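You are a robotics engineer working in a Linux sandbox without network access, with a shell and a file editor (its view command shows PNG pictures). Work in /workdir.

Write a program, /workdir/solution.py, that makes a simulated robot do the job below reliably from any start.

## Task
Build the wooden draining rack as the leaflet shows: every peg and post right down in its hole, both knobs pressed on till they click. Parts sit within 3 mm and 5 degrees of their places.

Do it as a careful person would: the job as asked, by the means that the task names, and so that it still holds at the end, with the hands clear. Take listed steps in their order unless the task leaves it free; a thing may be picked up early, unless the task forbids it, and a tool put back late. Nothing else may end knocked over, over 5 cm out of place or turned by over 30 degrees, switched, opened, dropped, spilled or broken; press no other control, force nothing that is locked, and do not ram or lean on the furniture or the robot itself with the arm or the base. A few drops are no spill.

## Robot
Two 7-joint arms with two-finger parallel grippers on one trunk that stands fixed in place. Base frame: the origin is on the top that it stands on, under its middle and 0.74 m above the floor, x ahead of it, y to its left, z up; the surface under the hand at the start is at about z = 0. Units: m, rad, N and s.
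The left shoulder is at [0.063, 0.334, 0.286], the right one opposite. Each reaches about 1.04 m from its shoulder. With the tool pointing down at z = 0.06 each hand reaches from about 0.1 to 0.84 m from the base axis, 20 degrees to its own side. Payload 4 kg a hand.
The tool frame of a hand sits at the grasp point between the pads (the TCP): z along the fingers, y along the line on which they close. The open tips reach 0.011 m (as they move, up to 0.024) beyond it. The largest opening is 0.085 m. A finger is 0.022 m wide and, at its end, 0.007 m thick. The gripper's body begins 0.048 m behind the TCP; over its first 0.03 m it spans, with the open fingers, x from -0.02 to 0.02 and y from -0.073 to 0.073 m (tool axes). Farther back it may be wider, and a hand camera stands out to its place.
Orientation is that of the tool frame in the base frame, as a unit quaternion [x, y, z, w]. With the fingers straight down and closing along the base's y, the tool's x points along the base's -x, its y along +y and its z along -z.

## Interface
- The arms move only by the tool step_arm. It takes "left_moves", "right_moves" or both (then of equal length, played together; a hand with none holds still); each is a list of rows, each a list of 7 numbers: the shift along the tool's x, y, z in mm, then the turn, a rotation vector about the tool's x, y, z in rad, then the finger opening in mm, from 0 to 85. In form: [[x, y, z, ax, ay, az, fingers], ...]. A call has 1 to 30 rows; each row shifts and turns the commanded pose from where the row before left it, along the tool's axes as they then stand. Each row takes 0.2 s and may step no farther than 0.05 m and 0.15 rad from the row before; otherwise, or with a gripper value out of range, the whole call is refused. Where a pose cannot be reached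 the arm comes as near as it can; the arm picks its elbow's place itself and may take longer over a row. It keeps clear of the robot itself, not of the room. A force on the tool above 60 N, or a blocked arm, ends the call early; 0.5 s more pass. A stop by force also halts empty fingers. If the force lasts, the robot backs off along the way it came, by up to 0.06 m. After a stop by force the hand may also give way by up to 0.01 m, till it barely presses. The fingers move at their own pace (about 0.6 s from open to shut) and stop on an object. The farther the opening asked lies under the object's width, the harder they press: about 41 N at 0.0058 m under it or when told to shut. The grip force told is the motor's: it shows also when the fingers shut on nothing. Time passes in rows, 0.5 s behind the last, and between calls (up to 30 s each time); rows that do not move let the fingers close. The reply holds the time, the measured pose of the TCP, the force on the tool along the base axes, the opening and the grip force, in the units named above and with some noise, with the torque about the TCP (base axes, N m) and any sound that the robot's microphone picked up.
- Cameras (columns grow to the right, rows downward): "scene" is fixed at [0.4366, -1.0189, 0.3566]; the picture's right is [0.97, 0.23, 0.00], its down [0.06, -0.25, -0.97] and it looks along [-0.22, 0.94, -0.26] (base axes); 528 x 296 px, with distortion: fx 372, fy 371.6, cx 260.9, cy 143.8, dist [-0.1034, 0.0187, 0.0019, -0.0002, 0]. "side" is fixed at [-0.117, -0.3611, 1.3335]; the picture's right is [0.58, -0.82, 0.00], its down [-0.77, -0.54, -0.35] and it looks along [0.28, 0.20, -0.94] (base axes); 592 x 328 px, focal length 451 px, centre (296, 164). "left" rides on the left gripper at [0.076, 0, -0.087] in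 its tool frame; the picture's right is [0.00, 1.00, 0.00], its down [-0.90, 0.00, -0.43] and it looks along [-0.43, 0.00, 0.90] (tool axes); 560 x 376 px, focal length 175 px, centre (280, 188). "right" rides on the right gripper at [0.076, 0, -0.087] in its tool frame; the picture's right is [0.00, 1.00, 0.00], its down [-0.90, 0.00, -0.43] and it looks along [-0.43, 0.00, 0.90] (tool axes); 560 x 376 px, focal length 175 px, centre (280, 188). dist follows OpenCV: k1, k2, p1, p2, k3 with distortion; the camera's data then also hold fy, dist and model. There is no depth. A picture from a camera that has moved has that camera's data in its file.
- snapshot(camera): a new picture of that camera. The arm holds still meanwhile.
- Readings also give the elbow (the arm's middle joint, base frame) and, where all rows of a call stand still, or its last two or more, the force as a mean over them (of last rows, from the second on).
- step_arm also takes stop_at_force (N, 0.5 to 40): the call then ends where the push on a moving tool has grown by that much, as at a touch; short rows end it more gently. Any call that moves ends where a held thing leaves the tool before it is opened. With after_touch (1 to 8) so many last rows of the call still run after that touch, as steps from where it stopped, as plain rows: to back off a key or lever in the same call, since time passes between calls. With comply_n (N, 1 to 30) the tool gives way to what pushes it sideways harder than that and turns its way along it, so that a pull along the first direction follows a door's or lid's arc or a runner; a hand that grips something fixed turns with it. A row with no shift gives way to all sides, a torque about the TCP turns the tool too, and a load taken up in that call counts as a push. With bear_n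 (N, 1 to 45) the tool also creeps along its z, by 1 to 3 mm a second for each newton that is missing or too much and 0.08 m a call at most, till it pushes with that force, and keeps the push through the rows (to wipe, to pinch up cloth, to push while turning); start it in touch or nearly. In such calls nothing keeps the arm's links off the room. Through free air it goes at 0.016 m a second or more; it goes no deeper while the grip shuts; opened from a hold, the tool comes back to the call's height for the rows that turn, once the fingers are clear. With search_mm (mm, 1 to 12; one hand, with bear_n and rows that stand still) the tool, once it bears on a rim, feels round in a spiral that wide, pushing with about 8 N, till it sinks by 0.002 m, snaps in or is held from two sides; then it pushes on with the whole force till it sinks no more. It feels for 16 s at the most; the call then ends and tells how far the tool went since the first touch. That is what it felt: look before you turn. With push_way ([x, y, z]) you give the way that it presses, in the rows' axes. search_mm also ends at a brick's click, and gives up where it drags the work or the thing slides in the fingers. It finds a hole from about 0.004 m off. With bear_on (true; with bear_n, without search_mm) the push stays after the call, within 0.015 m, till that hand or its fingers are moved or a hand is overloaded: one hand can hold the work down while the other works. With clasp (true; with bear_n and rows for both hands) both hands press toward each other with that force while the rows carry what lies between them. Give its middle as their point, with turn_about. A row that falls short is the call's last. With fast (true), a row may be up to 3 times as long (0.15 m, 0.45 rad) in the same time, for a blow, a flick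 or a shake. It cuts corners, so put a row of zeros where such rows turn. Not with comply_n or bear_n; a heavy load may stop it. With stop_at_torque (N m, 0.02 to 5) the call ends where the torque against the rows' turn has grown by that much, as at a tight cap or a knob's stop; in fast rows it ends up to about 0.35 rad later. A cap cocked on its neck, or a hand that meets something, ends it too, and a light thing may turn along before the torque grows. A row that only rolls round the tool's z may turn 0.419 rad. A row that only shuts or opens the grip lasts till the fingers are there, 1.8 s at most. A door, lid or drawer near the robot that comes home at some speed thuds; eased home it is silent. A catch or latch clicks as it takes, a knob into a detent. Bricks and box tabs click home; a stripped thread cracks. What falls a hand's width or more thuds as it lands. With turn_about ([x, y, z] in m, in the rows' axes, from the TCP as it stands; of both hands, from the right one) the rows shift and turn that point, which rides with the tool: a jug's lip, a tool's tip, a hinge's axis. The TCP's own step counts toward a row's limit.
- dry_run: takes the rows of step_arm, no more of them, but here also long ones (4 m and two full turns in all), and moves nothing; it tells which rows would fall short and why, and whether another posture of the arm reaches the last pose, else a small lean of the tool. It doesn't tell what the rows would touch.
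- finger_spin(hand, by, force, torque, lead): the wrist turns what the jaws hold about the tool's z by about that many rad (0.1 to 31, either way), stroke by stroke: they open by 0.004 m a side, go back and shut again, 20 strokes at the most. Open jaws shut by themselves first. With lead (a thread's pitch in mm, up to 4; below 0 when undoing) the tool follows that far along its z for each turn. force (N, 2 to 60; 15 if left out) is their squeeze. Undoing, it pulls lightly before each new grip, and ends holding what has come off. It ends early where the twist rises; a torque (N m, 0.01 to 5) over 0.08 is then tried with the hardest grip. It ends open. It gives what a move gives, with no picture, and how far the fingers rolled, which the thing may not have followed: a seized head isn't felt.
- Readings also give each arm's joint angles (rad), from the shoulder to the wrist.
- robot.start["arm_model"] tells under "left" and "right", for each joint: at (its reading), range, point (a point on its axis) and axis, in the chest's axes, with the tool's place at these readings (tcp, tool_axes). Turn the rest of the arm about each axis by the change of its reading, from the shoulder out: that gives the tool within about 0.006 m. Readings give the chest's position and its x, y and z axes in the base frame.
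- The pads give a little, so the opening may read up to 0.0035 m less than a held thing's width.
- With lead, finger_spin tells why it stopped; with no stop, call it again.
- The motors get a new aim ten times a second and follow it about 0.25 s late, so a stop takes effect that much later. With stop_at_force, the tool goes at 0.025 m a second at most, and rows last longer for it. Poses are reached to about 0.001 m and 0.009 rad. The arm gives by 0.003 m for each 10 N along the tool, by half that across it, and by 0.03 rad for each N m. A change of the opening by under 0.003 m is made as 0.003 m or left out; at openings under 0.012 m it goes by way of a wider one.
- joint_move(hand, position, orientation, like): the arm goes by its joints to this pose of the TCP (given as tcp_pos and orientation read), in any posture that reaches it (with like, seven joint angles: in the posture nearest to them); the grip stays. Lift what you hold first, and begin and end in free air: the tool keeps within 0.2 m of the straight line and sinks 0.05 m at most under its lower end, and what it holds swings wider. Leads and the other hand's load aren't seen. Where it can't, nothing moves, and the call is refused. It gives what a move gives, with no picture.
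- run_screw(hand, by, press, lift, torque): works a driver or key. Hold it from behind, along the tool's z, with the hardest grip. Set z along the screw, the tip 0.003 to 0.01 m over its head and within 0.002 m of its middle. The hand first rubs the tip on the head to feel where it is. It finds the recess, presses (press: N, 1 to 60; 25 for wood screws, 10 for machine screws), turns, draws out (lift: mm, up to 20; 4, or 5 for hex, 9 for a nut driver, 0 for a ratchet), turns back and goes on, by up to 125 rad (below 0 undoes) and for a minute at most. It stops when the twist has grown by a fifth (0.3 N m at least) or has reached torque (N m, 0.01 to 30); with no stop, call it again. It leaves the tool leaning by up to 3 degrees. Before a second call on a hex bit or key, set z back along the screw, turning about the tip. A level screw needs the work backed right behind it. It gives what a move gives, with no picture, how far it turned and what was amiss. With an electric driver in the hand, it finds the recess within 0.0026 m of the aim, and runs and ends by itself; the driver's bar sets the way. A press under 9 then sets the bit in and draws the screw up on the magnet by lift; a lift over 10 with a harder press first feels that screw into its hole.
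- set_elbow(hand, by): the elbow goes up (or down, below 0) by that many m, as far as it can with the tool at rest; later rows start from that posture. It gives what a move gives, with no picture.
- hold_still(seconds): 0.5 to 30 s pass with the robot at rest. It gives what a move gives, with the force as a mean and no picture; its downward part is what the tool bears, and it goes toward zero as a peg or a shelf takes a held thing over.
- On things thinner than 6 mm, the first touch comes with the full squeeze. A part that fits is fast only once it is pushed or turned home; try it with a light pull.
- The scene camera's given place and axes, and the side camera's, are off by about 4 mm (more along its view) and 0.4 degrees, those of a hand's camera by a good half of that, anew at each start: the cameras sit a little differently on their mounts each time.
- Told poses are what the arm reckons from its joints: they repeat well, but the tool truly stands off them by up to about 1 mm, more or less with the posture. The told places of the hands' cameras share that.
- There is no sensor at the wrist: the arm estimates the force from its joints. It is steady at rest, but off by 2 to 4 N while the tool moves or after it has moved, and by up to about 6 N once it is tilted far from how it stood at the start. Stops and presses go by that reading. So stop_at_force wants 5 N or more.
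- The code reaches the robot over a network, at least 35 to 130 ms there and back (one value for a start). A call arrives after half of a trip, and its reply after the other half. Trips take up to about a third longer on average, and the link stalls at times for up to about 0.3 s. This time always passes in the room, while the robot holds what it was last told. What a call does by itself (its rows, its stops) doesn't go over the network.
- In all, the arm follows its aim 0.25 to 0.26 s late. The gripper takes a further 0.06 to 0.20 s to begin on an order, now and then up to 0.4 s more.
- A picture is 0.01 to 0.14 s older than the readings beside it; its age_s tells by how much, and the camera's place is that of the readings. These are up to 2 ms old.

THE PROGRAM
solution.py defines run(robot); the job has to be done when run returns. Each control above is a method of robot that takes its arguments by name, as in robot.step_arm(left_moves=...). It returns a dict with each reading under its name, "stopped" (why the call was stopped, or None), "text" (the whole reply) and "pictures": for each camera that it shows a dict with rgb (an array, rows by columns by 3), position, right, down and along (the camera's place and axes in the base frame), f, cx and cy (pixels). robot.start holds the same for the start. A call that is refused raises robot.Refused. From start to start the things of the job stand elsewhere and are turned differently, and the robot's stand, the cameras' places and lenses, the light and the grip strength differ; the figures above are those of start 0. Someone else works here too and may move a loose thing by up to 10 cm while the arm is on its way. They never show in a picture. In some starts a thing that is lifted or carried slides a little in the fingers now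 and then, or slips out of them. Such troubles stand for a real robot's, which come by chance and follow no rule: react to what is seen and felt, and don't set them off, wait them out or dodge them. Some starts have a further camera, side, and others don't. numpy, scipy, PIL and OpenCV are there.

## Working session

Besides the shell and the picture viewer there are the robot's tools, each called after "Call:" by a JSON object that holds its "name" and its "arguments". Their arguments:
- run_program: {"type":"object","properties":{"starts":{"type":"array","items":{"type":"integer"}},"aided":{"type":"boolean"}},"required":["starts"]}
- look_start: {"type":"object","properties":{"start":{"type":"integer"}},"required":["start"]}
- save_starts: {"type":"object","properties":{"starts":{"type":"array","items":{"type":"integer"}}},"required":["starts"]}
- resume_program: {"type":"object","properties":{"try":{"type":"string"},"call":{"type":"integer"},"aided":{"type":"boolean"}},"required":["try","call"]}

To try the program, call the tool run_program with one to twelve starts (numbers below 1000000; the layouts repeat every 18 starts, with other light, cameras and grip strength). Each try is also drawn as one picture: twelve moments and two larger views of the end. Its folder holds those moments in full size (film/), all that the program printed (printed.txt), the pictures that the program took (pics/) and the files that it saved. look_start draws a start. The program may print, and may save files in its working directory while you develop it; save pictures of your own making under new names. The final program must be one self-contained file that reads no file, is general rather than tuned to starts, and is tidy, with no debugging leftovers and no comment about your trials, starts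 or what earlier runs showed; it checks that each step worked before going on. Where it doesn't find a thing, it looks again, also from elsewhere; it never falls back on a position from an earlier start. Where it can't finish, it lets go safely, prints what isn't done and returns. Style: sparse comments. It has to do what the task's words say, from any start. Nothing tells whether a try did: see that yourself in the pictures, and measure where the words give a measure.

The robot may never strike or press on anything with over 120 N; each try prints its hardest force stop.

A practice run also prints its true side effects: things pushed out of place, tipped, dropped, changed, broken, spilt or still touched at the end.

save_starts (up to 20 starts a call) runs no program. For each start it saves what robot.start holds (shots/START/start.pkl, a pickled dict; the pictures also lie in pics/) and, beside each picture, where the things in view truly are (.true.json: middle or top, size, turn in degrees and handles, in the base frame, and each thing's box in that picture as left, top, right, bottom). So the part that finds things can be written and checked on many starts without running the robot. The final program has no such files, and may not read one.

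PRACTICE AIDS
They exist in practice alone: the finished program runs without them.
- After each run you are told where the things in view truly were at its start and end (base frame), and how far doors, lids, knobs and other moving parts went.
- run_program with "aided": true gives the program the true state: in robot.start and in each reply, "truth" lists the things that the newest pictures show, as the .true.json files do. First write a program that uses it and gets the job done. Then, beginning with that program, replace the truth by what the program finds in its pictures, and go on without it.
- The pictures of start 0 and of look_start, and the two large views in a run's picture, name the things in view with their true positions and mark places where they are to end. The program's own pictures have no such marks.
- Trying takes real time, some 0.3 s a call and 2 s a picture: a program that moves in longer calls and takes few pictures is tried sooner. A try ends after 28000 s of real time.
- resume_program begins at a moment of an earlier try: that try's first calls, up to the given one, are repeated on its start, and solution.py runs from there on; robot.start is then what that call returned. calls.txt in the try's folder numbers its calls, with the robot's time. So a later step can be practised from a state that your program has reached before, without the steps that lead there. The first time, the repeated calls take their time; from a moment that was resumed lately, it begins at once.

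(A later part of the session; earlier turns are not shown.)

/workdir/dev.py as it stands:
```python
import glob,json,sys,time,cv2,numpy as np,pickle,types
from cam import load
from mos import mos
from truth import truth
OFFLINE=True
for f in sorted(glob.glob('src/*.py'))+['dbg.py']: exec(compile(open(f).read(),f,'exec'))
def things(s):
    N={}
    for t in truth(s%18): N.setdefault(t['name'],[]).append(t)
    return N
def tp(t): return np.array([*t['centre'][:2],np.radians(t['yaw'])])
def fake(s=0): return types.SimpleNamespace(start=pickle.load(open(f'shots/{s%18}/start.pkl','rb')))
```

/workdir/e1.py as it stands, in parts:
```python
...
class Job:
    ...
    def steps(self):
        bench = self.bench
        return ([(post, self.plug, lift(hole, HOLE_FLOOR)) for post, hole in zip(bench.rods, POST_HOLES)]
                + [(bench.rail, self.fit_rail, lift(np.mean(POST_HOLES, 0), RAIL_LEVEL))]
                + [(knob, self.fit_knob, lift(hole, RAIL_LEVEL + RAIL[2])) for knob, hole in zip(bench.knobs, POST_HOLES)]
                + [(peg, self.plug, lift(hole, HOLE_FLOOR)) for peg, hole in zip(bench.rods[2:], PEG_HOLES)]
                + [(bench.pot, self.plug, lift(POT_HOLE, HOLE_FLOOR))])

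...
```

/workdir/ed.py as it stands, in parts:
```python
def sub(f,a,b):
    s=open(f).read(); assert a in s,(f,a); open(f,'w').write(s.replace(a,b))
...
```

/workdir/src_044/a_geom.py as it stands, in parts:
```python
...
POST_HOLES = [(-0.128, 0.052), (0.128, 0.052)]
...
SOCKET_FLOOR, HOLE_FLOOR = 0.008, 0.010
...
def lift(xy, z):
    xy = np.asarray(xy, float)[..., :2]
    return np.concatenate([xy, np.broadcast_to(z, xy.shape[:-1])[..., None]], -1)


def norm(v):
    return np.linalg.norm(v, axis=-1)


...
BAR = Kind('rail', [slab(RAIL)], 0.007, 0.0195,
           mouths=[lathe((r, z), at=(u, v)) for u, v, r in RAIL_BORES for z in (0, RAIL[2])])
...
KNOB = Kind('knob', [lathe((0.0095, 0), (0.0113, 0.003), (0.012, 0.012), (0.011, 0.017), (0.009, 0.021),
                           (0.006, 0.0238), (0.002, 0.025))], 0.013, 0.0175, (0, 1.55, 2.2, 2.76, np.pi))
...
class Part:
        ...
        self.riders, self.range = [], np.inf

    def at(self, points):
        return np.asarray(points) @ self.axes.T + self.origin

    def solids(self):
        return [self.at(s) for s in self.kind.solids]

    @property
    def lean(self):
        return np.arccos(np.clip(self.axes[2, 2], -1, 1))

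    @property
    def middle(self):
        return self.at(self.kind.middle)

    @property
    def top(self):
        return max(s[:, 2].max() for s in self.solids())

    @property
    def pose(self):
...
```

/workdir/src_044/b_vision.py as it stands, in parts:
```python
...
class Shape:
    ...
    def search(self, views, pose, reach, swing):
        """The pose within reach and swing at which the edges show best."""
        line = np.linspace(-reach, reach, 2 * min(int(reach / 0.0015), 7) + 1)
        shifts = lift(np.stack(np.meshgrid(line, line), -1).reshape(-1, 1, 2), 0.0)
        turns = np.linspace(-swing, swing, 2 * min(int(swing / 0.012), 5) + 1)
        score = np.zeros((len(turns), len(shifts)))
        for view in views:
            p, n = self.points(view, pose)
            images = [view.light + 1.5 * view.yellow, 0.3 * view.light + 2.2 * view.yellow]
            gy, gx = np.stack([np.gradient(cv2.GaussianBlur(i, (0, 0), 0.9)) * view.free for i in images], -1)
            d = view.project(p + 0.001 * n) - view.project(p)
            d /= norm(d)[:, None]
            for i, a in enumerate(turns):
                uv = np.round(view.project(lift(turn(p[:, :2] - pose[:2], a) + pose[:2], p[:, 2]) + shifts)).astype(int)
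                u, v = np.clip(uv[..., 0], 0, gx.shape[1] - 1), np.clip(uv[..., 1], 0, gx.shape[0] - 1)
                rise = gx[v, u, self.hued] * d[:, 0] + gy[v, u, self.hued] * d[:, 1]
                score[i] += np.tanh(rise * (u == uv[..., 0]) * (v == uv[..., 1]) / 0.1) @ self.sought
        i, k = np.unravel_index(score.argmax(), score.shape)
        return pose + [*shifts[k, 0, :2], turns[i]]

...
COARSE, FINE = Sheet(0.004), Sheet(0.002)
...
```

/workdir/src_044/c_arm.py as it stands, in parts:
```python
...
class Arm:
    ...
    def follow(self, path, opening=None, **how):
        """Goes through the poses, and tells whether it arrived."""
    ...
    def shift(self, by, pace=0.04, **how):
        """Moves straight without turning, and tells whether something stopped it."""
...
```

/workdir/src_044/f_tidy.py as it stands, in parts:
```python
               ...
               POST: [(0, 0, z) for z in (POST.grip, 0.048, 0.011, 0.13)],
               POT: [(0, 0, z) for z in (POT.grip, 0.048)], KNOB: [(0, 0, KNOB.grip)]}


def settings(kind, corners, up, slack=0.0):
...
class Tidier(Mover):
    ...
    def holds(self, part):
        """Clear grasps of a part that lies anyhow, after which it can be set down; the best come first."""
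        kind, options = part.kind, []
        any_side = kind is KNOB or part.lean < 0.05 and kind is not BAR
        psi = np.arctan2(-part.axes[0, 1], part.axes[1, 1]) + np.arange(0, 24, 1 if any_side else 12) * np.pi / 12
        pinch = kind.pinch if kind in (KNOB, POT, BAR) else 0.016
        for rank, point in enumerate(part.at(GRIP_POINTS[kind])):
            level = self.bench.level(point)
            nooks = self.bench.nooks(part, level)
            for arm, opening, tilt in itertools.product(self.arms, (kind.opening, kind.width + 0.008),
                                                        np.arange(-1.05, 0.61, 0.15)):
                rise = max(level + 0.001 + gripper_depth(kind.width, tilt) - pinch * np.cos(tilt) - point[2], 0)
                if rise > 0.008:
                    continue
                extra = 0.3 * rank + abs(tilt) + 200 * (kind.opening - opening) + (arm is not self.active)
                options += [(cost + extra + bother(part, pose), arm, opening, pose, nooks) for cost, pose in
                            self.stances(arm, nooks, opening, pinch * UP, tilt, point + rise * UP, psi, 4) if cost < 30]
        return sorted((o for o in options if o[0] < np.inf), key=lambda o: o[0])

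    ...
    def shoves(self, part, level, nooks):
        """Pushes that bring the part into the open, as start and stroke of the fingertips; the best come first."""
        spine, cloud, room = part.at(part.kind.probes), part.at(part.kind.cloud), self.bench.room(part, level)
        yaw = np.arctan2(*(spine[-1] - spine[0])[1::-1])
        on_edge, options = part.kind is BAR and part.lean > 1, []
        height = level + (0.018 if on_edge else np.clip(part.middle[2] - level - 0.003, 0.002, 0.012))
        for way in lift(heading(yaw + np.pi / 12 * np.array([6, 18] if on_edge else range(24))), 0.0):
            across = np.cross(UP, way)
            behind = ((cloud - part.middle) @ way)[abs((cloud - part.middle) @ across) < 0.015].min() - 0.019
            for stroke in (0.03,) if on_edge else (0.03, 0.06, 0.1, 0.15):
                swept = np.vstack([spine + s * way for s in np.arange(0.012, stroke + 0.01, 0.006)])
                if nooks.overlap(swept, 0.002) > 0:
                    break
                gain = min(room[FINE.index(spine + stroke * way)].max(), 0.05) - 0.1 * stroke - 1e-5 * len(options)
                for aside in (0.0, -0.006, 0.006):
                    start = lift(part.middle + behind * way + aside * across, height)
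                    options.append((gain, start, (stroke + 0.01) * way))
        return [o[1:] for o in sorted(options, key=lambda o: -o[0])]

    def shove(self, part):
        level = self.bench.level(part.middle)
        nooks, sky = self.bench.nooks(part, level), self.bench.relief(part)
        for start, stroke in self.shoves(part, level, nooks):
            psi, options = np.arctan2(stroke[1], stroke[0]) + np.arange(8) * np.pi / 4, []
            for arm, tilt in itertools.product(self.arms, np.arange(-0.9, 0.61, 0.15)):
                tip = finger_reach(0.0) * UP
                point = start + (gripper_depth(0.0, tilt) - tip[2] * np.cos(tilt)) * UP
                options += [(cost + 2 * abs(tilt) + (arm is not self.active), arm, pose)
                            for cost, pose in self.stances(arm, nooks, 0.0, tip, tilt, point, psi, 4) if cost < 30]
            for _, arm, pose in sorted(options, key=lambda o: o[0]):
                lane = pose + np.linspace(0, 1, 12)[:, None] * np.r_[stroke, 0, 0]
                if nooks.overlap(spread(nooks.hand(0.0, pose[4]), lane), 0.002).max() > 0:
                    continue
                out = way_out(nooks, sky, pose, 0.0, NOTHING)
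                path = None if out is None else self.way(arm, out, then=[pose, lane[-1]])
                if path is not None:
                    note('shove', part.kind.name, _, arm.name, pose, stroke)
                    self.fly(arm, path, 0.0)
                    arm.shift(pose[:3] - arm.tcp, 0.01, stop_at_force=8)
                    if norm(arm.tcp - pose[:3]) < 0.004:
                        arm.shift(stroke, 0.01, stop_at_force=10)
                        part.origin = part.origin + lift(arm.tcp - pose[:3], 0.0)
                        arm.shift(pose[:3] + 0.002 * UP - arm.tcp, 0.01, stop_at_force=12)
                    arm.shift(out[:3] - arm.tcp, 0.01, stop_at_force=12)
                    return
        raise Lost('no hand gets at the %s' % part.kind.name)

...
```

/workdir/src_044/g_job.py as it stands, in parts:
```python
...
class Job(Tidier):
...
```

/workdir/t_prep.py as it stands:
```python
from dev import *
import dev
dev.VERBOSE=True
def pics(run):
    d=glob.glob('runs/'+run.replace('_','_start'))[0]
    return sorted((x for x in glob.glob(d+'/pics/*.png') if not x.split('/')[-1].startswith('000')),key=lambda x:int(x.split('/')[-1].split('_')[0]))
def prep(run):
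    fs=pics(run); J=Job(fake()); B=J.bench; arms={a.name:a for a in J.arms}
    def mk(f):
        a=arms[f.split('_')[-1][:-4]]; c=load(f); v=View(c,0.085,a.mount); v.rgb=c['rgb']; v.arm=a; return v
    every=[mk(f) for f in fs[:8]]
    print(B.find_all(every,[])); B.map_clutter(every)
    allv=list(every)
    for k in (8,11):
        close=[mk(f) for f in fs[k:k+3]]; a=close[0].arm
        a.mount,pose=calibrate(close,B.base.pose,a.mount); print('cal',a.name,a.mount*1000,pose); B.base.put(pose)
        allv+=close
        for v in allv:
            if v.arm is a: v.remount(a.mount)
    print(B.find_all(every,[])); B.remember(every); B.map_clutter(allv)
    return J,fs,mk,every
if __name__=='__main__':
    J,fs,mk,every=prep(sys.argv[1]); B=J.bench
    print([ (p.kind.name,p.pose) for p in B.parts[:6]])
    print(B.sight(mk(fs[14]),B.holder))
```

```bash
cd /workdir && cat src/c_arm.py; cat ed.py mk.sh fin.sh
```

```text
# ---------------------------------------------------------------- moving

class Trouble(Exception):
    """A step went wrong in a way that calls for a fresh look: at the parts named, or else at everything."""

    def __init__(self, text, *parts):
        super().__init__(text)
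        self.parts = parts


class Shortfall(Trouble):
    """An arm could not follow its path, though nothing was in its way."""


class Lost(Exception):
    """The job cannot be finished."""


class Arm:
    """One arm. A pose is (x, y, z, psi, tilt); psi is not wrapped, so it tells how the wrist is wound."""

    UPPER, FORE, HAND = 0.4208, 0.3143, 0.3095

    def __init__(self, robot, name, heard):
        self.robot, self.name, self.heard = robot, name, heard
        self.side = 1 if name == 'left' else -1
        self.shoulder = lift(robot.start['arm_model'][name]['point'][0], 0.0) + robot.start['chest position']
        self.mount = np.zeros(6)
        self.load = self.hold = None
        self.opening = 0.085
        self.snags = []
        self.unwind(robot.start)

    def unwind(self, reply):
        self.read(reply)
        near = self.bearing(self.pose) - self.side * reply[self.name + '_joint angles'][6]
        self.pose[3] = near + wrap(self.pose[3] - near)

    def read(self, reply, psi=0.0):
        self.tcp = np.array(reply[self.name + '_tcp_pos'], float)
        self.axes = Rotation.from_quat(reply[self.name + '_orientation']).as_matrix()
        self.gap = reply[self.name + '_finger_gap']
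        self.elbow_height = reply[self.name + '_elbow'][2]
        self.stopped = reply.get('stopped')
        self.heard += re.findall(r'\b(?:snap|pop)\b', reply['text'])
        a = self.axes
        self.pose = np.r_[self.tcp, psi + wrap(np.arctan2(a[0, 1], -a[1, 1]) - psi), np.arctan2(-a[2, 0], -a[2, 2])]
        if self.load:
            self.load.origin, self.load.axes = self.tcp + a @ self.hold[0], a @ self.hold[1]

    def carry(self, part):
        self.load = part
        if part:
            self.hold = self.axes.T @ (part.origin - self.tcp), self.axes.T @ part.axes

    def cargo(self):
        """Points of the held part in the tool frame."""
        return self.load.kind.cloud @ self.hold[1].T + self.hold[0] if self.load else NOTHING

    def look(self):
        picture = self.robot.snapshot(camera=self.name)['pictures'][self.name]
        return View(picture, self.gap, self.mount)

    def wrist(self, pose):
        return pose[..., :3] - self.HAND * pointing(pose[..., 3], pose[..., 4]) - self.shoulder

    def bearing(self, pose):
        w = self.wrist(pose)
        return np.arctan2(w[..., 1], w[..., 0])

    def elbow(self, pose):
        """Where the elbow is, from the shoulder, when it is up."""
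        span = norm(self.wrist(pose))[..., None]
        line = self.wrist(pose) / span
        across = UP - line * line[..., 2:]
        along = (self.UPPER ** 2 - self.FORE ** 2 + span ** 2) / (2 * span)
        return along * line + np.sqrt(np.maximum(self.UPPER ** 2 - along ** 2, 0)) * across / norm(across)[..., None]

    def limbs(self, poses):
        """For each pose, points on the underside of the upper arm and the forearm."""
        elbow, wrist, t = self.elbow(poses)[:, None], self.wrist(poses)[:, None], np.linspace(0, 1, 7)[:, None]
        axis = self.shoulder + np.concatenate([elbow * (0.4 + 0.6 * t), elbow + (wrist - elbow) * t], 1)
        return np.concatenate([axis + offset for offset in box((-0.025, 0.025), (-0.025, 0.025), (-0.05,))], 1)

    def raise_elbow(self):
        if (self.shoulder + self.elbow(self.pose))[2] - self.elbow_height > 0.09:
            self.unwind(self.robot.set_elbow(hand=self.name, by=0.4))
            note('   elbow', self.name, self.elbow_height)

    def posture(self, pose):
        """With the elbow up: the span from shoulder to wrist, and the wrist's bend, skew and roll."""
        w, tool = self.wrist(pose), pointing(pose[..., 3], pose[..., 4])
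        fore = (w - self.elbow(pose)) / self.FORE
        cosine = (fore * tool).sum(-1)
        out = fore - tool * cosine[..., None]
        skew = wrap(np.arctan2(out[..., 1], out[..., 0]) - self.bearing(pose))
        return norm(w), np.arccos(np.clip(cosine, -1, 1)), abs(skew), abs(pose[..., 3] - self.bearing(pose) - skew)

    def strain(self, pose):
        """How near a pose is to the arm's limits, or to where it fell short before: 0 is easy, 100 out of reach."""
        span, bend, skew, roll = self.posture(pose)
        across = (self.shoulder * (1, -1, 0))[:2]
        other = np.minimum(norm(pose[..., :2] - across), norm((self.wrist(pose) + self.shoulder)[..., :2] - across))
        snagged = sum((norm((pose - p)[..., :2]) < 0.03) * (1 + (norm((pose - p)[..., 3:]) < 0.5)) for p in self.snags)
        soft = (3 * step(-span, -0.29, -0.25) + 3 * step(span, 0.64, 0.72) + 3 * step(roll, 2.3, 2.9)
                + 2 * step(skew, 0.5, 1.5) + 2 * step(-bend, -0.4, -0.1) + 3 * step(bend, 1.6, 2.0)
                + 8 * step(-other, -0.22, -0.1) + 5 * snagged)
        return soft + 100 * ((span < 0.25) | (span > 0.722) | (roll > 2.9) | (bend > 2.0))

    def rows(self, path, opening):
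        rows, p, axes = [], self.tcp, self.axes
        for pose in path:
            new = frame(*pose[3:])
            rows.append(np.r_[axes.T @ (pose[:3] - p) * 1000, Rotation.from_matrix(axes.T @ new).as_rotvec(),
                              opening * 1000].tolist())
            p, axes = pose[:3], new
        return rows

    def can(self, path):
        """Asks the robot whether it can follow the path."""
        path = np.array([self.pose, *path])
        index, keep = np.arange(len(path)), [0, len(path) - 1]
        while len(keep) < 31:
            line = np.stack([np.interp(index, keep, c) for c in path[keep].T], 1)
            nearest = abs(path[:, None, 3] - path[keep, 3]) + 9 * (abs(index[:, None] - keep) > 12)
            off = norm((path - line) * (1, 1, 1, 0.1, 0.2)) + 0.02 * (nearest.min(1) > 0.5)
            if off.max() < 0.003:
                break
            keep = sorted(keep + [off.argmax()])
        try:
            reply = self.robot.dry_run(**{self.name + '_moves': self.rows(path[keep[1:]], self.opening)})
        except self.robot.Refused:
            note('refused')
            return False
        note('   dry', self.name, len(keep), reply['text'][:250])
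        return 'fall short' not in reply['text']

    def send(self, rows, psi, **how):
        reply = self.robot.step_arm(**{self.name + '_moves': rows}, **how)
        self.read(reply, psi)
        note_move(self, reply, rows, how)
        if self.load and self.gap < self.load.kind.width - 0.006:
            part, self.load = self.load, None
            self.unwind(self.robot.hold_still(seconds=3))
            raise Trouble('the %s slipped out of the fingers' % part.kind.name, part)
        return reply

    def follow(self, path, opening=None, **how):
        """Goes through the poses, and tells whether it arrived."""
        self.opening = self.opening if opening is None else opening
        path = dense([self.pose, *path])
        for leg in np.array_split(path, -(-len(path) // 30)):
            reply = self.send(self.rows(leg, self.opening), leg[-1, 3], **how)
            if reply['stopped'] or norm(self.tcp - leg[-1, :3]) > 0.008 or abs(self.pose - leg[-1]).max() > 0.04:
                self.unwind(reply)
                return False
        return True

    def swing(self, pose):
        """Goes to a pose high above the table by the joints, into the posture with the elbow up."""
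        bearing = self.bearing(pose)
        like = [-bearing, 0.0, 0.0, 1.55, 0.0, 1.6, self.side * (bearing - pose[3])]
        with contextlib.suppress(self.robot.Refused):
            self.unwind(self.robot.joint_move(hand=self.name, position=pose[:3].tolist(), like=like,
                                              orientation=Rotation.from_matrix(frame(*pose[3:])).as_quat().tolist()))
        note('swing', self.name, self.pose)
        return norm(self.tcp - pose[:3]) < 0.02

    def shift(self, by, pace=0.04, **how):
        """Moves straight without turning, and tells whether something stopped it."""
        aim, n = self.tcp + by, int(norm(by) / pace) + 1
        row = [*(self.axes.T @ by * 1000 / n), 0.0, 0.0, 0.0, self.opening * 1000]
        if 'out of reach' in self.send([row] * n, self.pose[3], **how)['text'] and norm(self.tcp - aim) > 0.012:
            self.snags.append(self.pose)
            raise Shortfall('the %s arm fell short' % self.name)
        return bool(self.stopped)

    def grip(self, opening):
        self.opening = opening
        self.send([[0.0] * 6 + [opening * 1000]] * 2, self.pose[3])

    def press(self, force, rows=3, **how):
        """Bears straight down."""
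        return self.send([[0.0] * 6 + [self.opening * 1000]] * rows, self.pose[3], bear_n=force,
                         push_way=(-self.axes[2]).tolist(), **how)


def dense(path):
    """The poses of a path, after its first, in steps that a row can take."""
    poses = []
    for a, b in zip(path, path[1:]):
        n = max(norm(b[:3] - a[:3]) / 0.04, norm(b[3:] - a[3:]) / 0.135)
        if n > 1e-4 or not poses:
            poses += list(np.linspace(a, b, int(n) + 2)[1:])
    return np.array(poses)


def raised(pose, by):
    return pose + [0, 0, by, 0, 0]


def spread(points, poses):
    """Points given about the TCP at psi = 0, set at each of the poses."""
    xy = turn(points[:, :2], poses[:, 3:4]) + poses[:, None, :2]
    return np.concatenate([xy, points[:, 2:] + poses[:, None, 2:3]], -1)


class Relief:
    """The heights of all that stands in the way, widened by several margins; the widest assumes the worst.

    A roof is a slab that the hand may pass under.
    """

    MARGINS = {0.002: 30.0, 0.004: 4.0, 0.008: 1.5, 0.014: 0.7, 0.022: 0.3}

    def __init__(self, likely, worst, roof=None):
        self.maps, self.roof = {}, roof
        for margin in self.MARGINS:
            wide = cv2.dilate(likely if margin < 0.02 else worst, FINE.disc(margin))
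            self.maps[margin] = np.where(wide > 0, wide + margin, -1.0)

    def hand(self, gap, tilt):
        return (gripper_shell if self.roof else gripper_underside)(round(gap, 3), round(tilt, 2))

    def depths(self, points, *margins):
        """For each margin, how deep the points lie in something."""
        index, beside = FINE.index(points), np.inf
        if self.roof:
            half = np.ptp(self.roof.kind.corners, axis=0) / 2
            beside = (abs((points - self.roof.middle) @ self.roof.axes) - half).max(-1)
        return [np.maximum(self.maps[m][index] - points[..., 2], m - beside) for m in margins]

    def overlap(self, points, margin):
        return self.depths(points, margin)[0].max(-1)

    def crowding(self, points):
        inside = [(depth > 0).sum(-1) for depth in self.depths(points, *self.MARGINS)]
        return sum(w * (n > 0) for w, n in zip(self.MARGINS.values(), inside)) + inside[0] + 0.01 * inside[-1]

    def route(self, arm, start, goal, opening, load, via):
        """Up, round the shoulder over everything, and down. The load's points are in the tool frame."""
        ends = np.array([start, goal])
        knots = np.c_[norm(arm.wrist(ends)[:, :2]), arm.bearing(ends), ends[:, 3:]]
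        if via:
            middle = knots[0] + np.array([[0.15], [0.85]]) * (knots[1] - knots[0])
            middle[:, 0], middle[:, 3] = via, 0
            knots = np.insert(knots, 1, middle, 0)
        counts = norm(np.diff(knots, axis=0) * (33, 33 * knots[:, 0].max(), 7.5, 7.5)).astype(int) + 2
        line = np.vstack([knots[:1]] + [np.linspace(a, b, n)[1:] for a, b, n in zip(knots, knots[1:], counts)])
        back = arm.shoulder + arm.HAND * pointing(line[:, 2], line[:, 3])
        poses = np.c_[back[:, :2] + line[:, :1] * heading(line[:, 1]), np.zeros(len(line)), line[:, 2:]]
        needed, lowest = [], []
        for pose in poses:
            points = np.vstack([gripper_underside(round(opening, 2), round(pose[4], 1)),
                                load @ frame(0.0, pose[4]).T])
            needed.append(self.overlap(spread(points, pose[None]), 0.022)[0])
            lowest.append(points[:, 2].min())
        levels = np.arange(0, 0.5, 0.01)
        span, bend, _, _ = arm.posture(poses[:, None] + levels[:, None] * np.eye(5)[2])
        ceiling = (levels * ((span < 0.7) & (bend < 1.85))).max(1)
        floor = ((levels + 0.01) * (span < 0.255)).max(1)
        cruise = 0.07 - np.array(lowest) if len(load) else np.maximum(0.2 - np.array(lowest), ends[:, 2].max())
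        z = np.max([ndimage.maximum_filter1d(needed, 3), np.minimum(cruise, ceiling), floor], 0)
        z[[0, -1]] = np.maximum(z[[0, -1]], ends[:, 2])
        poses[:, 2] = np.minimum(np.maximum.accumulate(z), np.maximum.accumulate(z[::-1])[::-1])
        return dense([start, *poses, goal])

    def routes(self, arm, start, goal, opening, load):
        """Several ways there, the easiest first."""
        def effort(path):
            strain = arm.strain(path)
            return strain.max() + 0.05 * strain.sum() + 0.1 * len(path) + 100 * (path[:, 2].max() > 0.47)
        paths = [self.route(arm, start, goal, opening, load, via) for via in (None, 0.42, 0.54, 0.32)]
        return sorted(paths, key=effort)
def sub(f,a,b):
    s=open(f).read(); assert a in s,(f,a); open(f,'w').write(s.replace(a,b))
def cut(f,a,b,new):
    s=open(f).read(); i=s.index(a); j=s.index(b,i) if b else len(s); open(f,'w').write(s[:i]+new+s[j:])
G,V,A,B,E=['src/'+x for x in ('a_geom.py','b_vision.py','c_arm.py','d_bench.py','e_move.py')]
F,T,J=['src/'+x for x in ('d_afallen.py','f_tidy.py','g_job.py')]
cat src/*.py dbg.py $1 > solution.py && python3 -m py_compile solution.py
cat src/*.py | grep -vE "^\s*note(_move)?\(" > clean.py && python3 -m py_compile clean.py && python3 lint.py clean.py && wc -l clean.py
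```

```bash
cd /workdir && cat > /tmp/e.py <<'E'
from ed import *
sub(T,"""        kind, options = part.kind, []
        any_side""","""        kind, options = part.kind, []
        if part.on_edge:
            return []
        any_side""")
sub(T,"""        on_edge, options = part.kind is BAR and part.lean > 1, []
""","""        on_edge, options = part.on_edge, []
""")
sub(G,"""    @property
    def middle(self):""","""    @property
    def on_edge(self):
        return self.kind is BAR and self.lean > 1

    @property
    def middle(self):""")
E
PYTHONPATH=. python3 /tmp/e.py
cat > mkres.py <<'E'
# practice only: harness that carries on from a resumed moment with the state of the run's start
from t_prep import *
import dev,base64,zlib
dev.VERBOSE=False
J,fs,mk,every=prep(sys.argv[1]); B=J.bench
st=dict(mounts=[a.mount.tolist() for a in J.arms],sh=[a.shoulder.tolist() for a in J.arms],parts=[(p.origin.tolist(),p.axes.tolist()) for p in B.parts],clutter=B.clutter.tobytes(),table=B.table.tobytes(),wall=float(B.wall))
open('x4.py','w').write('''
import pickle,zlib,base64
ST=pickle.loads(zlib.decompress(base64.b64decode(%r)))
def _prep(self):
    B=self.bench
    for a,m in zip(self.arms,ST['mounts']): a.mount=np.array(m)
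    for p,(o,x) in zip(B.parts,ST['parts']): p.origin,p.axes=np.array(o),np.array(x); p.range=0.16
    B.clutter=np.frombuffer(ST['clutter'],np.float32).reshape(FINE.shape).copy(); B.table=np.frombuffer(ST['table'],bool).reshape(COARSE.shape).copy(); B.wall=ST['wall']
    for p,h in zip(B.rods[:2],POST_HOLES):
        B.holder.riders.remove(p); B.base.riders.append(p); p.origin=B.base.at(lift(h,HOLE_FLOOR))
    self.active=self.arms[%s]; self.doubted=[B.rail]; self.steps=self.steps[:3]
Job.prepare=_prep
_run=run
def run(robot):
    if 'arm_model' not in robot.start:
        robot.start['arm_model']={n:dict(point=[s]) for n,s in zip(('right','left'),ST['sh'])}
    _run(robot)
'''%(base64.b64encode(zlib.compress(pickle.dumps(st))),sys.argv[2]))
E
PYTHONPATH=.:$PYTHONPATH python3 mkres.py 044_2050 1 && sh mk.sh x4.py && ls -la x4.py
```

```text
[]
cal left [ 0.697 -0.222  0.39  -2.202  2.395  0.921] [ 0.282  0.034 -1.533]
cal right [ 0.31  -1.744 -5.343  1.343 -0.732  0.532] [ 0.28   0.034 -1.533]
[]
-rw-r--r-- 1 agent agent 13592 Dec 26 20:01 x4.py
```

Call:
{"name": "resume_program", "arguments": {"try": "044_start2050", "call": 143, "aided": true}}

```text
start 2050: the program ran to its end; ended at 786 s after 273 calls; force stops 0; side effects: none; picture: runs/045_start2050/film.png
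truly, at the start (base frame, m): rack base middle [0.281, 0.034, 0.015], turned -88.0 degrees; plate peg middle [0.183, 0.237, 0.056], turned -72.0 degrees; plate peg middle [0.169, 0.28, 0.056], turned -72.0 degrees; plate peg middle [0.226, 0.251, 0.056], turned -72.0 degrees; plate peg middle [0.211, 0.294, 0.056], turned -72.0 degrees; plate peg middle [0.268, 0.265, 0.056], turned -72.0 degrees; plate peg middle [0.254, 0.308, 0.056], turned -72.0 degrees; plate peg middle [0.311, 0.28, 0.056], turned -72.0 degrees; plate peg middle [0.297, 0.322, 0.056], turned -72.0 degrees; rail post middle [0.354, 0.294, 0.089], turned -72.0 degrees; rail post middle [0.34, 0.337, 0.089], turned -72.0 degrees; cloth rail middle [0.419, 0.02, 0.007], turned 97.0 degrees; cutlery pot middle [0.322, -0.233, 0.048], turned -157.0 degrees; rail knob middle [0.137, -0.053, 0.013], turned 86.0 degrees; rail knob middle [0.214, -0.347, 0.013], turned 116.0 degrees; rack leaflet middle [0.604, 0.045, 0.133], turned -96.0 degrees
truly, at the end (base frame, m): rack base middle [0.281, 0.034, 0.015], turned -88.0 degrees; plate peg middle [0.183, 0.237, 0.056], turned -72.0 degrees; plate peg middle [0.169, 0.28, 0.056], turned -72.0 degrees; plate peg middle [0.226, 0.251, 0.056], turned -72.0 degrees; plate peg middle [0.211, 0.294, 0.056], turned -72.0 degrees; plate peg middle [0.268, 0.265, 0.056], turned -72.0 degrees; plate peg middle [0.254, 0.308, 0.056], turned -72.0 degrees; plate peg middle [0.311, 0.28, 0.056], turned -72.0 degrees; plate peg middle [0.297, 0.322, 0.056], turned -72.0 degrees; rail post middle [0.328, 0.164, 0.091], turned -16.0 degrees; rail post middle [0.338, -0.092, 0.091], turned -133.0 degrees; cloth rail middle [0.334, 0.036, 0.152], turned 92.0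 degrees; cutlery pot middle [0.322, -0.233, 0.048], turned -157.0 degrees; rail knob middle [0.137, -0.053, 0.013], turned 86.0 degrees; rail knob middle [0.214, -0.347, 0.013], turned 116.0 degrees; plinth ring middle [0.273, -0.765, 0.007], turned -90.0 degrees
truly, parts that move: white pizza box lid flap turns from 90 (shut) to 0 (open) degrees: 0 at the start, 0 to 0 on the way, 0 at the end
```

```bash
cd /workdir && grep -v "^      \|dry\|look#\|   stayed\|   shows" runs/045_start2050/log.txt | cut -c1-200 | head -70; grep -A12 "^shove" runs/045_start2050/log.txt | cut -c1-200 | grep -v "dry\|look#"
```

```text
   hunt rail 3 ((0.289 [0.443 0.022 0.012] [4.8 0.0]) (0.180 [0.437 0.070 0.012] [1.693 0.000]) (-0.022 [0.525 0.020 0.050] [4.7 0.1]))
   hunt rail 6 ((0.222 [0.442 0.020 0.012] [1.692 0.000]) (0.152 [0.437 0.066 0.012] [1.688 0.000]))
shove rail 1.298 left [0.465 0.022 0.043 -3.021 0.150] [-0.040 -0.005 0.000]
   hunt rail 3 ((0.293 [0.407 0.082 0.012] [4.8 0.0]) (0.197 [0.404 0.122 0.012] [4.8 0.0]) (0.079 [0.401 0.163 0.024] [4.8 0.0]))
   hunt rail 6 ((0.308 [0.406 0.078 0.012] [1.635 0.000]) (0.210 [0.403 0.122 0.012] [4.8 0.0]) (0.173 [0.409 0.030 0.012] [1.631 0.000]))
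shove rail 0.375 left [0.380 0.076 0.042 -0.722 0.000] [0.040 0.003 0.000]
   hunt rail 3 ((0.305 [0.441 0.083 0.012] [1.646 0.000]) (0.196 [0.438 0.131 0.012] [1.638 0.000]) (0.065 [0.434 0.204 0.012] [1.622 0.000]))
   hunt rail 6 ((0.310 [0.441 0.083 0.012] [4.8 0.0]) (0.195 [0.438 0.132 0.012] [4.8 0.0]))
shove rail 0.089 left [0.415 0.081 0.042 -1.498 0.000] [0.040 0.003 0.000]
   hunt rail 3 ((0.320 [0.470 0.084 0.012] [4.7 0.0]) (0.218 [0.471 0.131 0.012] [1.561 0.000]) (0.177 [0.469 0.035 0.012] [1.560 0.000]))
   hunt rail 6 ((0.321 [0.470 0.084 0.012] [1.562 0.000]) (0.217 [0.471 0.131 0.012] [1.561 0.000]))
shove rail 4.764 left [0.489 0.077 0.044 -2.365 0.450] [-0.040 0.000 0.000]
   hunt rail 3 ((0.292 [0.438 0.086 0.012] [1.478 0.000]) (0.190 [0.442 0.133 0.012] [1.480 0.000]) (-0.031 [0.522 0.021 0.052] [4.7 0.1]))
   hunt rail 6 ((0.306 [0.438 0.086 0.012] [4.6 0.0]) (0.192 [0.442 0.133 0.012] [1.479 0.000]))
shove rail 1.220 left [0.461 0.081 0.043 -2.451 0.150] [-0.040 0.004 0.000]
   hunt rail 3 ((0.307 [0.405 0.085 0.012] [1.640 0.000]) (0.212 [0.402 0.131 0.012] [4.8 0.0]) (0.091 [0.399 0.184 0.022] [4.8 0.1]))
   hunt rail 6 ((0.325 [0.405 0.085 0.012] [1.641 0.000]) (0.222 [0.402 0.131 0.012] [4.8 0.0]))
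shove rail 0.454 left [0.379 0.083 0.042 -1.501 0.000] [0.040 0.003 0.000]
   hunt rail 3 ((0.301 [0.434 0.090 0.012] [1.630 0.000]) (0.189 [0.431 0.136 0.012] [4.8 0.0]) (-0.050 [0.335 0.038 0.152] [-1.527 0.000]))
   hunt rail 6 ((0.309 [0.434 0.088 0.012] [4.8 0.0]) (0.194 [0.432 0.135 0.012] [1.621 0.000]))
shove rail 0.090 left [0.408 0.086 0.042 -1.510 0.000] [0.040 0.002 0.000]
   hunt rail 3 ((0.305 [0.462 0.086 0.012] [4.7 0.0]) (0.205 [0.463 0.139 0.012] [1.559 0.000]) (0.065 [0.464 0.218 0.012] [1.560 0.000]))
   hunt rail 6 ((0.305 [0.462 0.088 0.012] [1.557 0.000]) (0.207 [0.463 0.135 0.012] [1.557 0.000]))
shove rail 2.602 left [0.485 0.088 0.043 -3.155 0.150] [-0.040 0.001 0.000]
   hunt rail 3 ((0.473 [0.442 0.089 0.007] [1.561 0.000]) (0.303 [0.443 0.133 0.007] [4.7 0.0]) (0.079 [0.439 0.221 0.007] [4.8 0.0]))
   hunt rail 6 ((0.479 [0.442 0.088 0.007] [4.7 0.0]) (0.253 [0.441 0.140 0.012] [4.7 0.0]))
plan rail 1.844 left 0.042 [0.442 0.081 0.029 -1.580 -0.300] [0.333 0.029 0.174 -1.534 -0.300]
   sight rail [-0.1 0.5 -4.5] 0.754
   sight rail [-0.054 -0.392 -1.179] 0.699
   sight base [0.995 0.370 1.664] 0.979
   sight base [-0.309 0.477 -0.553] 0.988
   rail [1.0 -0.1 -6.7] 0.847
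   lowered 0 [0.928 -0.154 2.489]
RESULT rail [2.010 -1.114 2.157]
   sight base [-0.004 -0.382 1.531] 0.979
   askew [1.283 0.370] 0.630
shove rail 1.298 left [0.465 0.022 0.043 -3.021 0.150] [-0.040 -0.005 0.000]
      l t281 9 [464.8 22.2 309.0] -3.025 0.153 F2,0,0 e672/0 g0.0    
      l t291 7 [464.2 21.7 66.2] -3.025 0.153 F1,-0,0 e609/0 g0.0  {'stop_a': 12}  
      l t293 3 [464.2 21.5 43.4] -3.025 0.153 F1,-0,-2 e597/1 g0.0  {'stop_a': 8}  
      l t295 5 [425.0 17.4 43.2] -3.025 0.153 F2,1,-2 e607/1 g0.0  {'stop_a': 10}  
      l t297 5 [464.6 22.2 45.2] -3.023 0.153 F0,0,-0 e598/0 g0.0  {'stop_a': 12}  
      l t299 3 [465.1 22.4 67.3] -3.025 0.153 F0,1,-1 e609/1 g0.0  {'stop_a': 12}  
      l t303 12 [346.3 -8.3 269.3] -2.745 0.000 F2,2,-1 e680/1 g85.2    
      l t307 18 [448.1 -25.8 312.2] -0.741 -0.002 F1,0,-0 e644/5 g85.2    
--
shove rail 0.375 left [0.380 0.076 0.042 -0.722 0.000] [0.040 0.003 0.000]
      l t346 19 [380.2 76.3 207.8] -0.721 0.001 F0,2,-1 e678/4 g0.0    
      l t352 4 [380.0 75.6 66.2] -0.724 0.001 F0,0,-0 e630/6 g0.0  {'stop_a': 12}  
      l t354 3 [381.3 76.4 41.7] -0.724 0.001 F0,1,-0 e618/5 g0.0  {'stop_a': 8}  
      l t356 5 [420.7 78.4 41.9] -0.724 0.001 F-0,0,-2 e606/7 g0.0  {'stop_a': 10}  
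      l t358 5 [380.8 76.0 44.0] -0.724 -0.000 F2,-1,-2 e619/5 g0.0  {'stop_a': 12}  
      l t360 3 [380.2 76.8 65.5] -0.724 -0.000 F1,-0,-1 e630/6 g0.0  {'stop_a': 12}  
      l t362 10 [385.1 69.5 270.0] -1.251 -0.006 F-0,-0,-1 e688/1 g85.2    
      l t365 10 [395.4 47.4 269.5] -2.574 -0.005 F0,-0,-1 e681/1 g85.2    
      l t370 18 [497.2 48.0 313.3] -0.572 -0.001 F-1,-1,-1 e643/9 g85.2    
--
shove rail 0.089 left [0.415 0.081 0.042 -1.498 0.000] [0.040 0.003 0.000]
      l t401 14 [414.2 81.5 268.4] -1.497 -0.003 F0,-0,-2 e682/2 g0.0    
      l t410 6 [415.2 80.8 66.2] -1.499 -0.003 F2,-0,-1 e624/4 g0.0  {'stop_a': 12}  
      l t412 3 [414.3 80.9 41.2] -1.499 -0.003 F0,-1,-1 e612/3 g0.0  {'stop_a': 8}  
      l t414 5 [454.1 83.6 42.3] -1.501 -0.003 F-1,1,2 e600/4 g0.0  {'stop_a': 10}  
      l t416 4 [415.9 80.8 42.6] -1.501 -0.003 F3,0,0 e612/3 g0.0  {'stop_a': 12}  
      l t417 3 [414.2 80.7 66.7] -1.501 -0.006 F0,1,-0 e625/3 g0.0  {'stop_a': 12}  
      l t421 14 [431.6 50.5 269.8] -2.526 0.003 F1,-0,-1 e672/1 g85.2    
      l t425 18 [532.5 55.1 313.0] -0.524 0.003 F-1,-0,-0 e624/12 g85.2    
--
shove rail 4.764 left [0.489 0.077 0.044 -2.365 0.450] [-0.040 0.000 0.000]
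      l t448 7 [488.9 76.6 315.3] -2.374 0.451 F-2,-1,-2 e667/2 g0.0    
      l t458 7 [487.8 76.5 67.6] -2.374 0.451 F-0,-1,-1 e587/7 g0.0  {'stop_a': 12}  
      l t460 3 [488.2 77.1 43.8] -2.374 0.451 F-0,-1,-2 e573/8 g0.0  {'stop_a': 8}  
      l t462 5 [448.6 77.4 44.5] -2.374 0.451 F1,-1,-2 e584/8 g0.0  {'stop_a': 10}  
      l t464 5 [489.3 77.3 45.3] -2.374 0.451 F-1,-1,-1 e574/8 g0.0  {'stop_a': 12}  
      l t465 3 [489.1 76.6 68.4] -2.374 0.451 F-2,1,-1 e588/6 g0.0  {'stop_a': 12}  
      l t469 13 [379.2 52.1 270.7] -2.580 0.001 F1,1,-0 e687/-0 g85.2    
      l t473 18 [480.3 52.0 311.7] -0.584 0.001 F0,1,1 e652/8 g85.2    
--
shove rail 1.220 left [0.461 0.081 0.043 -2.451 0.150] [-0.040 0.004 0.000]
      l t506 8 [462.4 80.5 312.6] -2.454 0.144 F1,0,-0 e677/1 g0.0    
      l t516 7 [461.3 81.4 66.3] -2.456 0.147 F1,1,0 e613/3 g0.0  {'stop_a': 12}  
      l t518 3 [460.9 80.0 43.0] -2.456 0.147 F0,-0,1 e601/3 g0.0  {'stop_a': 8}  
      l t520 5 [421.1 83.6 43.3] -2.454 0.146 F0,-0,-2 e614/2 g0.0  {'stop_a': 10}  
      l t522 4 [461.1 81.0 45.1] -2.454 0.145 F1,0,-1 e602/3 g0.0  {'stop_a': 12}  
      l t524 3 [459.8 81.2 67.9] -2.454 0.146 F0,-0,0 e614/3 g0.0  {'stop_a': 12}  
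      l t527 12 [344.9 58.9 269.1] -2.620 0.005 F0,1,0 e695/-0 g85.2    
      l t531 17 [447.6 53.0 269.7] -0.624 0.004 F1,0,-1 e661/7 g85.2    
--
shove rail 0.454 left [0.379 0.083 0.042 -1.501 0.000] [0.040 0.003 0.000]
      l t565 13 [379.1 83.0 208.6] -1.501 0.001 F2,-1,0 e683/1 g0.0    
      l t571 4 [380.2 82.9 66.0] -1.503 0.003 F1,-1,0 e636/2 g0.0  {'stop_a': 12}  
      l t573 3 [379.1 83.5 41.1] -1.504 0.001 F2,1,-2 e623/2 g0.0  {'stop_a': 8}  
      l t575 5 [419.2 86.5 42.5] -1.504 0.001 F0,0,2 e613/2 g0.0  {'stop_a': 10}  
      l t577 5 [379.0 83.0 42.8] -1.504 0.001 F2,0,-1 e624/1 g0.0  {'stop_a': 12}  
      l t578 3 [379.2 83.3 66.2] -1.504 -0.000 F1,2,-0 e636/2 g0.0  {'stop_a': 12}  
      l t582 14 [394.8 55.4 270.2] -2.559 0.004 F1,1,0 e684/0 g85.2    
      l t586 18 [495.8 56.9 311.9] -0.561 0.001 F2,2,-1 e647/8 g85.2    
--
shove rail 0.090 left [0.408 0.086 0.042 -1.510 0.000] [0.040 0.002 0.000]
      l t620 12 [408.7 85.9 208.4] -1.514 -0.003 F1,-2,0 e674/3 g0.0    
      l t626 4 [407.3 86.4 65.3] -1.513 -0.003 F2,-0,0 e626/5 g0.0  {'stop_a': 12}  
      l t628 3 [407.2 86.3 41.1] -1.514 -0.003 F1,-1,1 e614/4 g0.0  {'stop_a': 8}  
      l t630 5 [447.1 88.6 42.4] -1.514 -0.003 F0,1,1 e602/5 g0.0  {'stop_a': 10}  
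      l t632 4 [407.4 85.2 43.2] -1.514 -0.003 F2,0,-2 e614/5 g0.0  {'stop_a': 12}  
      l t634 3 [408.3 85.9 65.9] -1.514 -0.003 F0,1,-1 e626/4 g0.0  {'stop_a': 12}  
      l t637 14 [424.1 54.7 268.6] -2.526 0.003 F2,1,-1 e675/1 g85.2    
      l t641 18 [525.1 60.4 313.0] -0.526 0.003 F2,-0,-1 e628/14 g85.2    
--
shove rail 2.602 left [0.485 0.088 0.043 -3.155 0.150] [-0.040 0.001 0.000]
      l t672 11 [485.6 87.9 309.0] -3.162 0.148 F1,-0,-2 e682/-0 g0.0    
      l t682 7 [484.5 88.1 67.0] -3.160 0.150 F0,0,-1 e620/1 g0.0  {'stop_a': 12}  
      l t684 3 [484.0 88.3 43.1] -3.160 0.148 F1,-1,-0 e608/0 g0.0  {'stop_a': 8}  
      l t686 5 [445.0 88.4 44.3] -3.160 0.150 F2,0,-0 e620/1 g0.0  {'stop_a': 10}  
      l t688 4 [485.2 88.9 43.7] -3.160 0.148 F1,-0,-1 e608/0 g0.0  {'stop_a': 12}  
      l t690 3 [484.5 87.6 67.7] -3.160 0.150 F1,-0,-2 e620/1 g0.0  {'stop_a': 12}  
      l t694 14 [372.1 57.8 269.6] -2.584 -0.002 F-0,0,1 e689/0 g85.2    
      l t698 18 [472.4 54.8 312.7] -0.588 0.002 F1,0,-0 e655/9 g85.2    
```

```bash
cd /workdir && cat > /tmp/e.py <<'E'
from ed import *
sub(T,"""        height = level + (0.018 if on_edge else np.clip(part.middle[2] - level - 0.003, 0.002, 0.012))
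""","""        height = level + np.clip(part.middle[2] - level - 0.003, 0.002, 0.012)
""")
sub(T,"""                        arm.shift(stroke, 0.01, stop_at_force=10)
""","""                        self.push(arm, part, stroke)
""")
sub(T,"""    def shove(self, part):
""","""    def push(self, arm, part, stroke):
        \"\"\"Pushed level, a rail on its edge only slides; a rising push lays it flat.\"\"\"
        if part.on_edge:
            arm.follow([arm.pose + [*(share * stroke[:2]), rise, 0, 0] for share, rise in TOPPLE], stop_at_force=10)
        else:
            arm.shift(stroke, 0.01, stop_at_force=10)

    def shove(self, part):
""")
sub(T,"""KNOB: [(0, 0, KNOB.grip)]}
""","""KNOB: [(0, 0, KNOB.grip)]}
TOPPLE = [(0.4, 0.004), (0.45, 0.008), (0.52, 0.0115), (0.62, 0.014), (0.75, 0.015), (0.9, 0.015)]
""")
sub(V,"            d /= norm(d)[:, None]\n","            d /= norm(d)[:, None] + 1e-9\n")
E
PYTHONPATH=. python3 /tmp/e.py && sh mk.sh x4.py && grep -n "/ norm\|/= norm" src/*.py | cut -c1-170; grep -n "def project" -A10 src/b_vision.py
```

```text
src/b_vision.py:158:            d /= norm(d)[:, None] + 1e-9
src/b_vision.py:248:    normal = np.stack([d[:, 1], -d[:, 0]], 1) / norm(d)[:, None]
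src/b_vision.py:295:            w = v.sees(points) * ((v.pos[2] - z) / norm(points - v.pos)) ** 4
src/c_arm.py:79:        return along * line + np.sqrt(np.maximum(self.UPPER ** 2 - along ** 2, 0)) * across / norm(across)[..., None]
src/d_afallen.py:56:        return max(offset @ self.view.axes[:, 2], 0) ** 3 / norm(offset) / self.view.f ** 2
src/d_afallen.py:166:            cost -= 50 * np.sqrt(np.maximum(axes[:, :, 2] @ line / norm(line), 0)) * (dark - 0.35)
src/d_bench.py:28:    pixels = max(reach * view.f / norm(middle - view.pos), 2.0)
src/e_move.py:110:            pose[:2] += out / norm(out) * max(0.29 - norm(out), 0)
src/f_tidy.py:39:            out = pose + [*(distance * way / norm(way)), 0, 0]
50:    def project(self, points):
51-        d = (np.asarray(points) - self.pos) @ self.axes
52-        return np.clip(self.centre - 0.5 + self.f * d[..., :2] / np.maximum(d[..., 2:], 0.004), -9e3, 9e3)
53-
54-    def ray(self, uv):
55-        return lift((np.asarray(uv) + 0.5 - self.centre) / self.f, 1.0) @ self.axes.T
56-
57-    def back(self, uv, z):
58-        d = self.ray(uv)
59-        return self.pos + d * ((z - self.pos[2]) / d[..., 2])[..., None]
60-
```

Call:
{"name": "resume_program", "arguments": {"try": "044_start2050", "call": 143, "aided": true}}

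```text
start 2050: the program ran to its end; ended at 459 s after 117 calls; force stops 0; side effects: none; picture: runs/046_start2050/film.png
truly, at the start (base frame, m): rack base middle [0.281, 0.034, 0.015], turned -88.0 degrees; plate peg middle [0.183, 0.237, 0.056], turned -72.0 degrees; plate peg middle [0.169, 0.28, 0.056], turned -72.0 degrees; plate peg middle [0.226, 0.251, 0.056], turned -72.0 degrees; plate peg middle [0.211, 0.294, 0.056], turned -72.0 degrees; plate peg middle [0.268, 0.265, 0.056], turned -72.0 degrees; plate peg middle [0.254, 0.308, 0.056], turned -72.0 degrees; plate peg middle [0.311, 0.28, 0.056], turned -72.0 degrees; plate peg middle [0.297, 0.322, 0.056], turned -72.0 degrees; rail post middle [0.354, 0.294, 0.089], turned -72.0 degrees; rail post middle [0.34, 0.337, 0.089], turned -72.0 degrees; cloth rail middle [0.419, 0.02, 0.007], turned 97.0 degrees; cutlery pot middle [0.322, -0.233, 0.048], turned -157.0 degrees; rail knob middle [0.137, -0.053, 0.013], turned 86.0 degrees; rail knob middle [0.214, -0.347, 0.013], turned 116.0 degrees; rack leaflet middle [0.604, 0.045, 0.133], turned -96.0 degrees
truly, at the end (base frame, m): rack base middle [0.281, 0.034, 0.015], turned -88.0 degrees; plate peg middle [0.183, 0.237, 0.056], turned -72.0 degrees; plate peg middle [0.169, 0.28, 0.056], turned -72.0 degrees; plate peg middle [0.226, 0.251, 0.056], turned -72.0 degrees; plate peg middle [0.211, 0.294, 0.056], turned -72.0 degrees; plate peg middle [0.268, 0.265, 0.056], turned -72.0 degrees; plate peg middle [0.254, 0.308, 0.056], turned -72.0 degrees; plate peg middle [0.311, 0.28, 0.056], turned -72.0 degrees; plate peg middle [0.297, 0.322, 0.056], turned -72.0 degrees; rail post middle [0.328, 0.164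, 0.091], turned -16.0 degrees; rail post middle [0.338, -0.092, 0.091], turned -133.0 degrees; cloth rail middle [0.334, 0.036, 0.152], turned 92.0 degrees; cutlery pot middle [0.322, -0.233, 0.048], turned -157.0 degrees; rail knob middle [0.137, -0.053, 0.013], turned 86.0 degrees; rail knob middle [0.214, -0.347, 0.013], turned 116.0 degrees; plinth ring middle [0.273, -0.765, 0.007], turned -90.0 degrees
```

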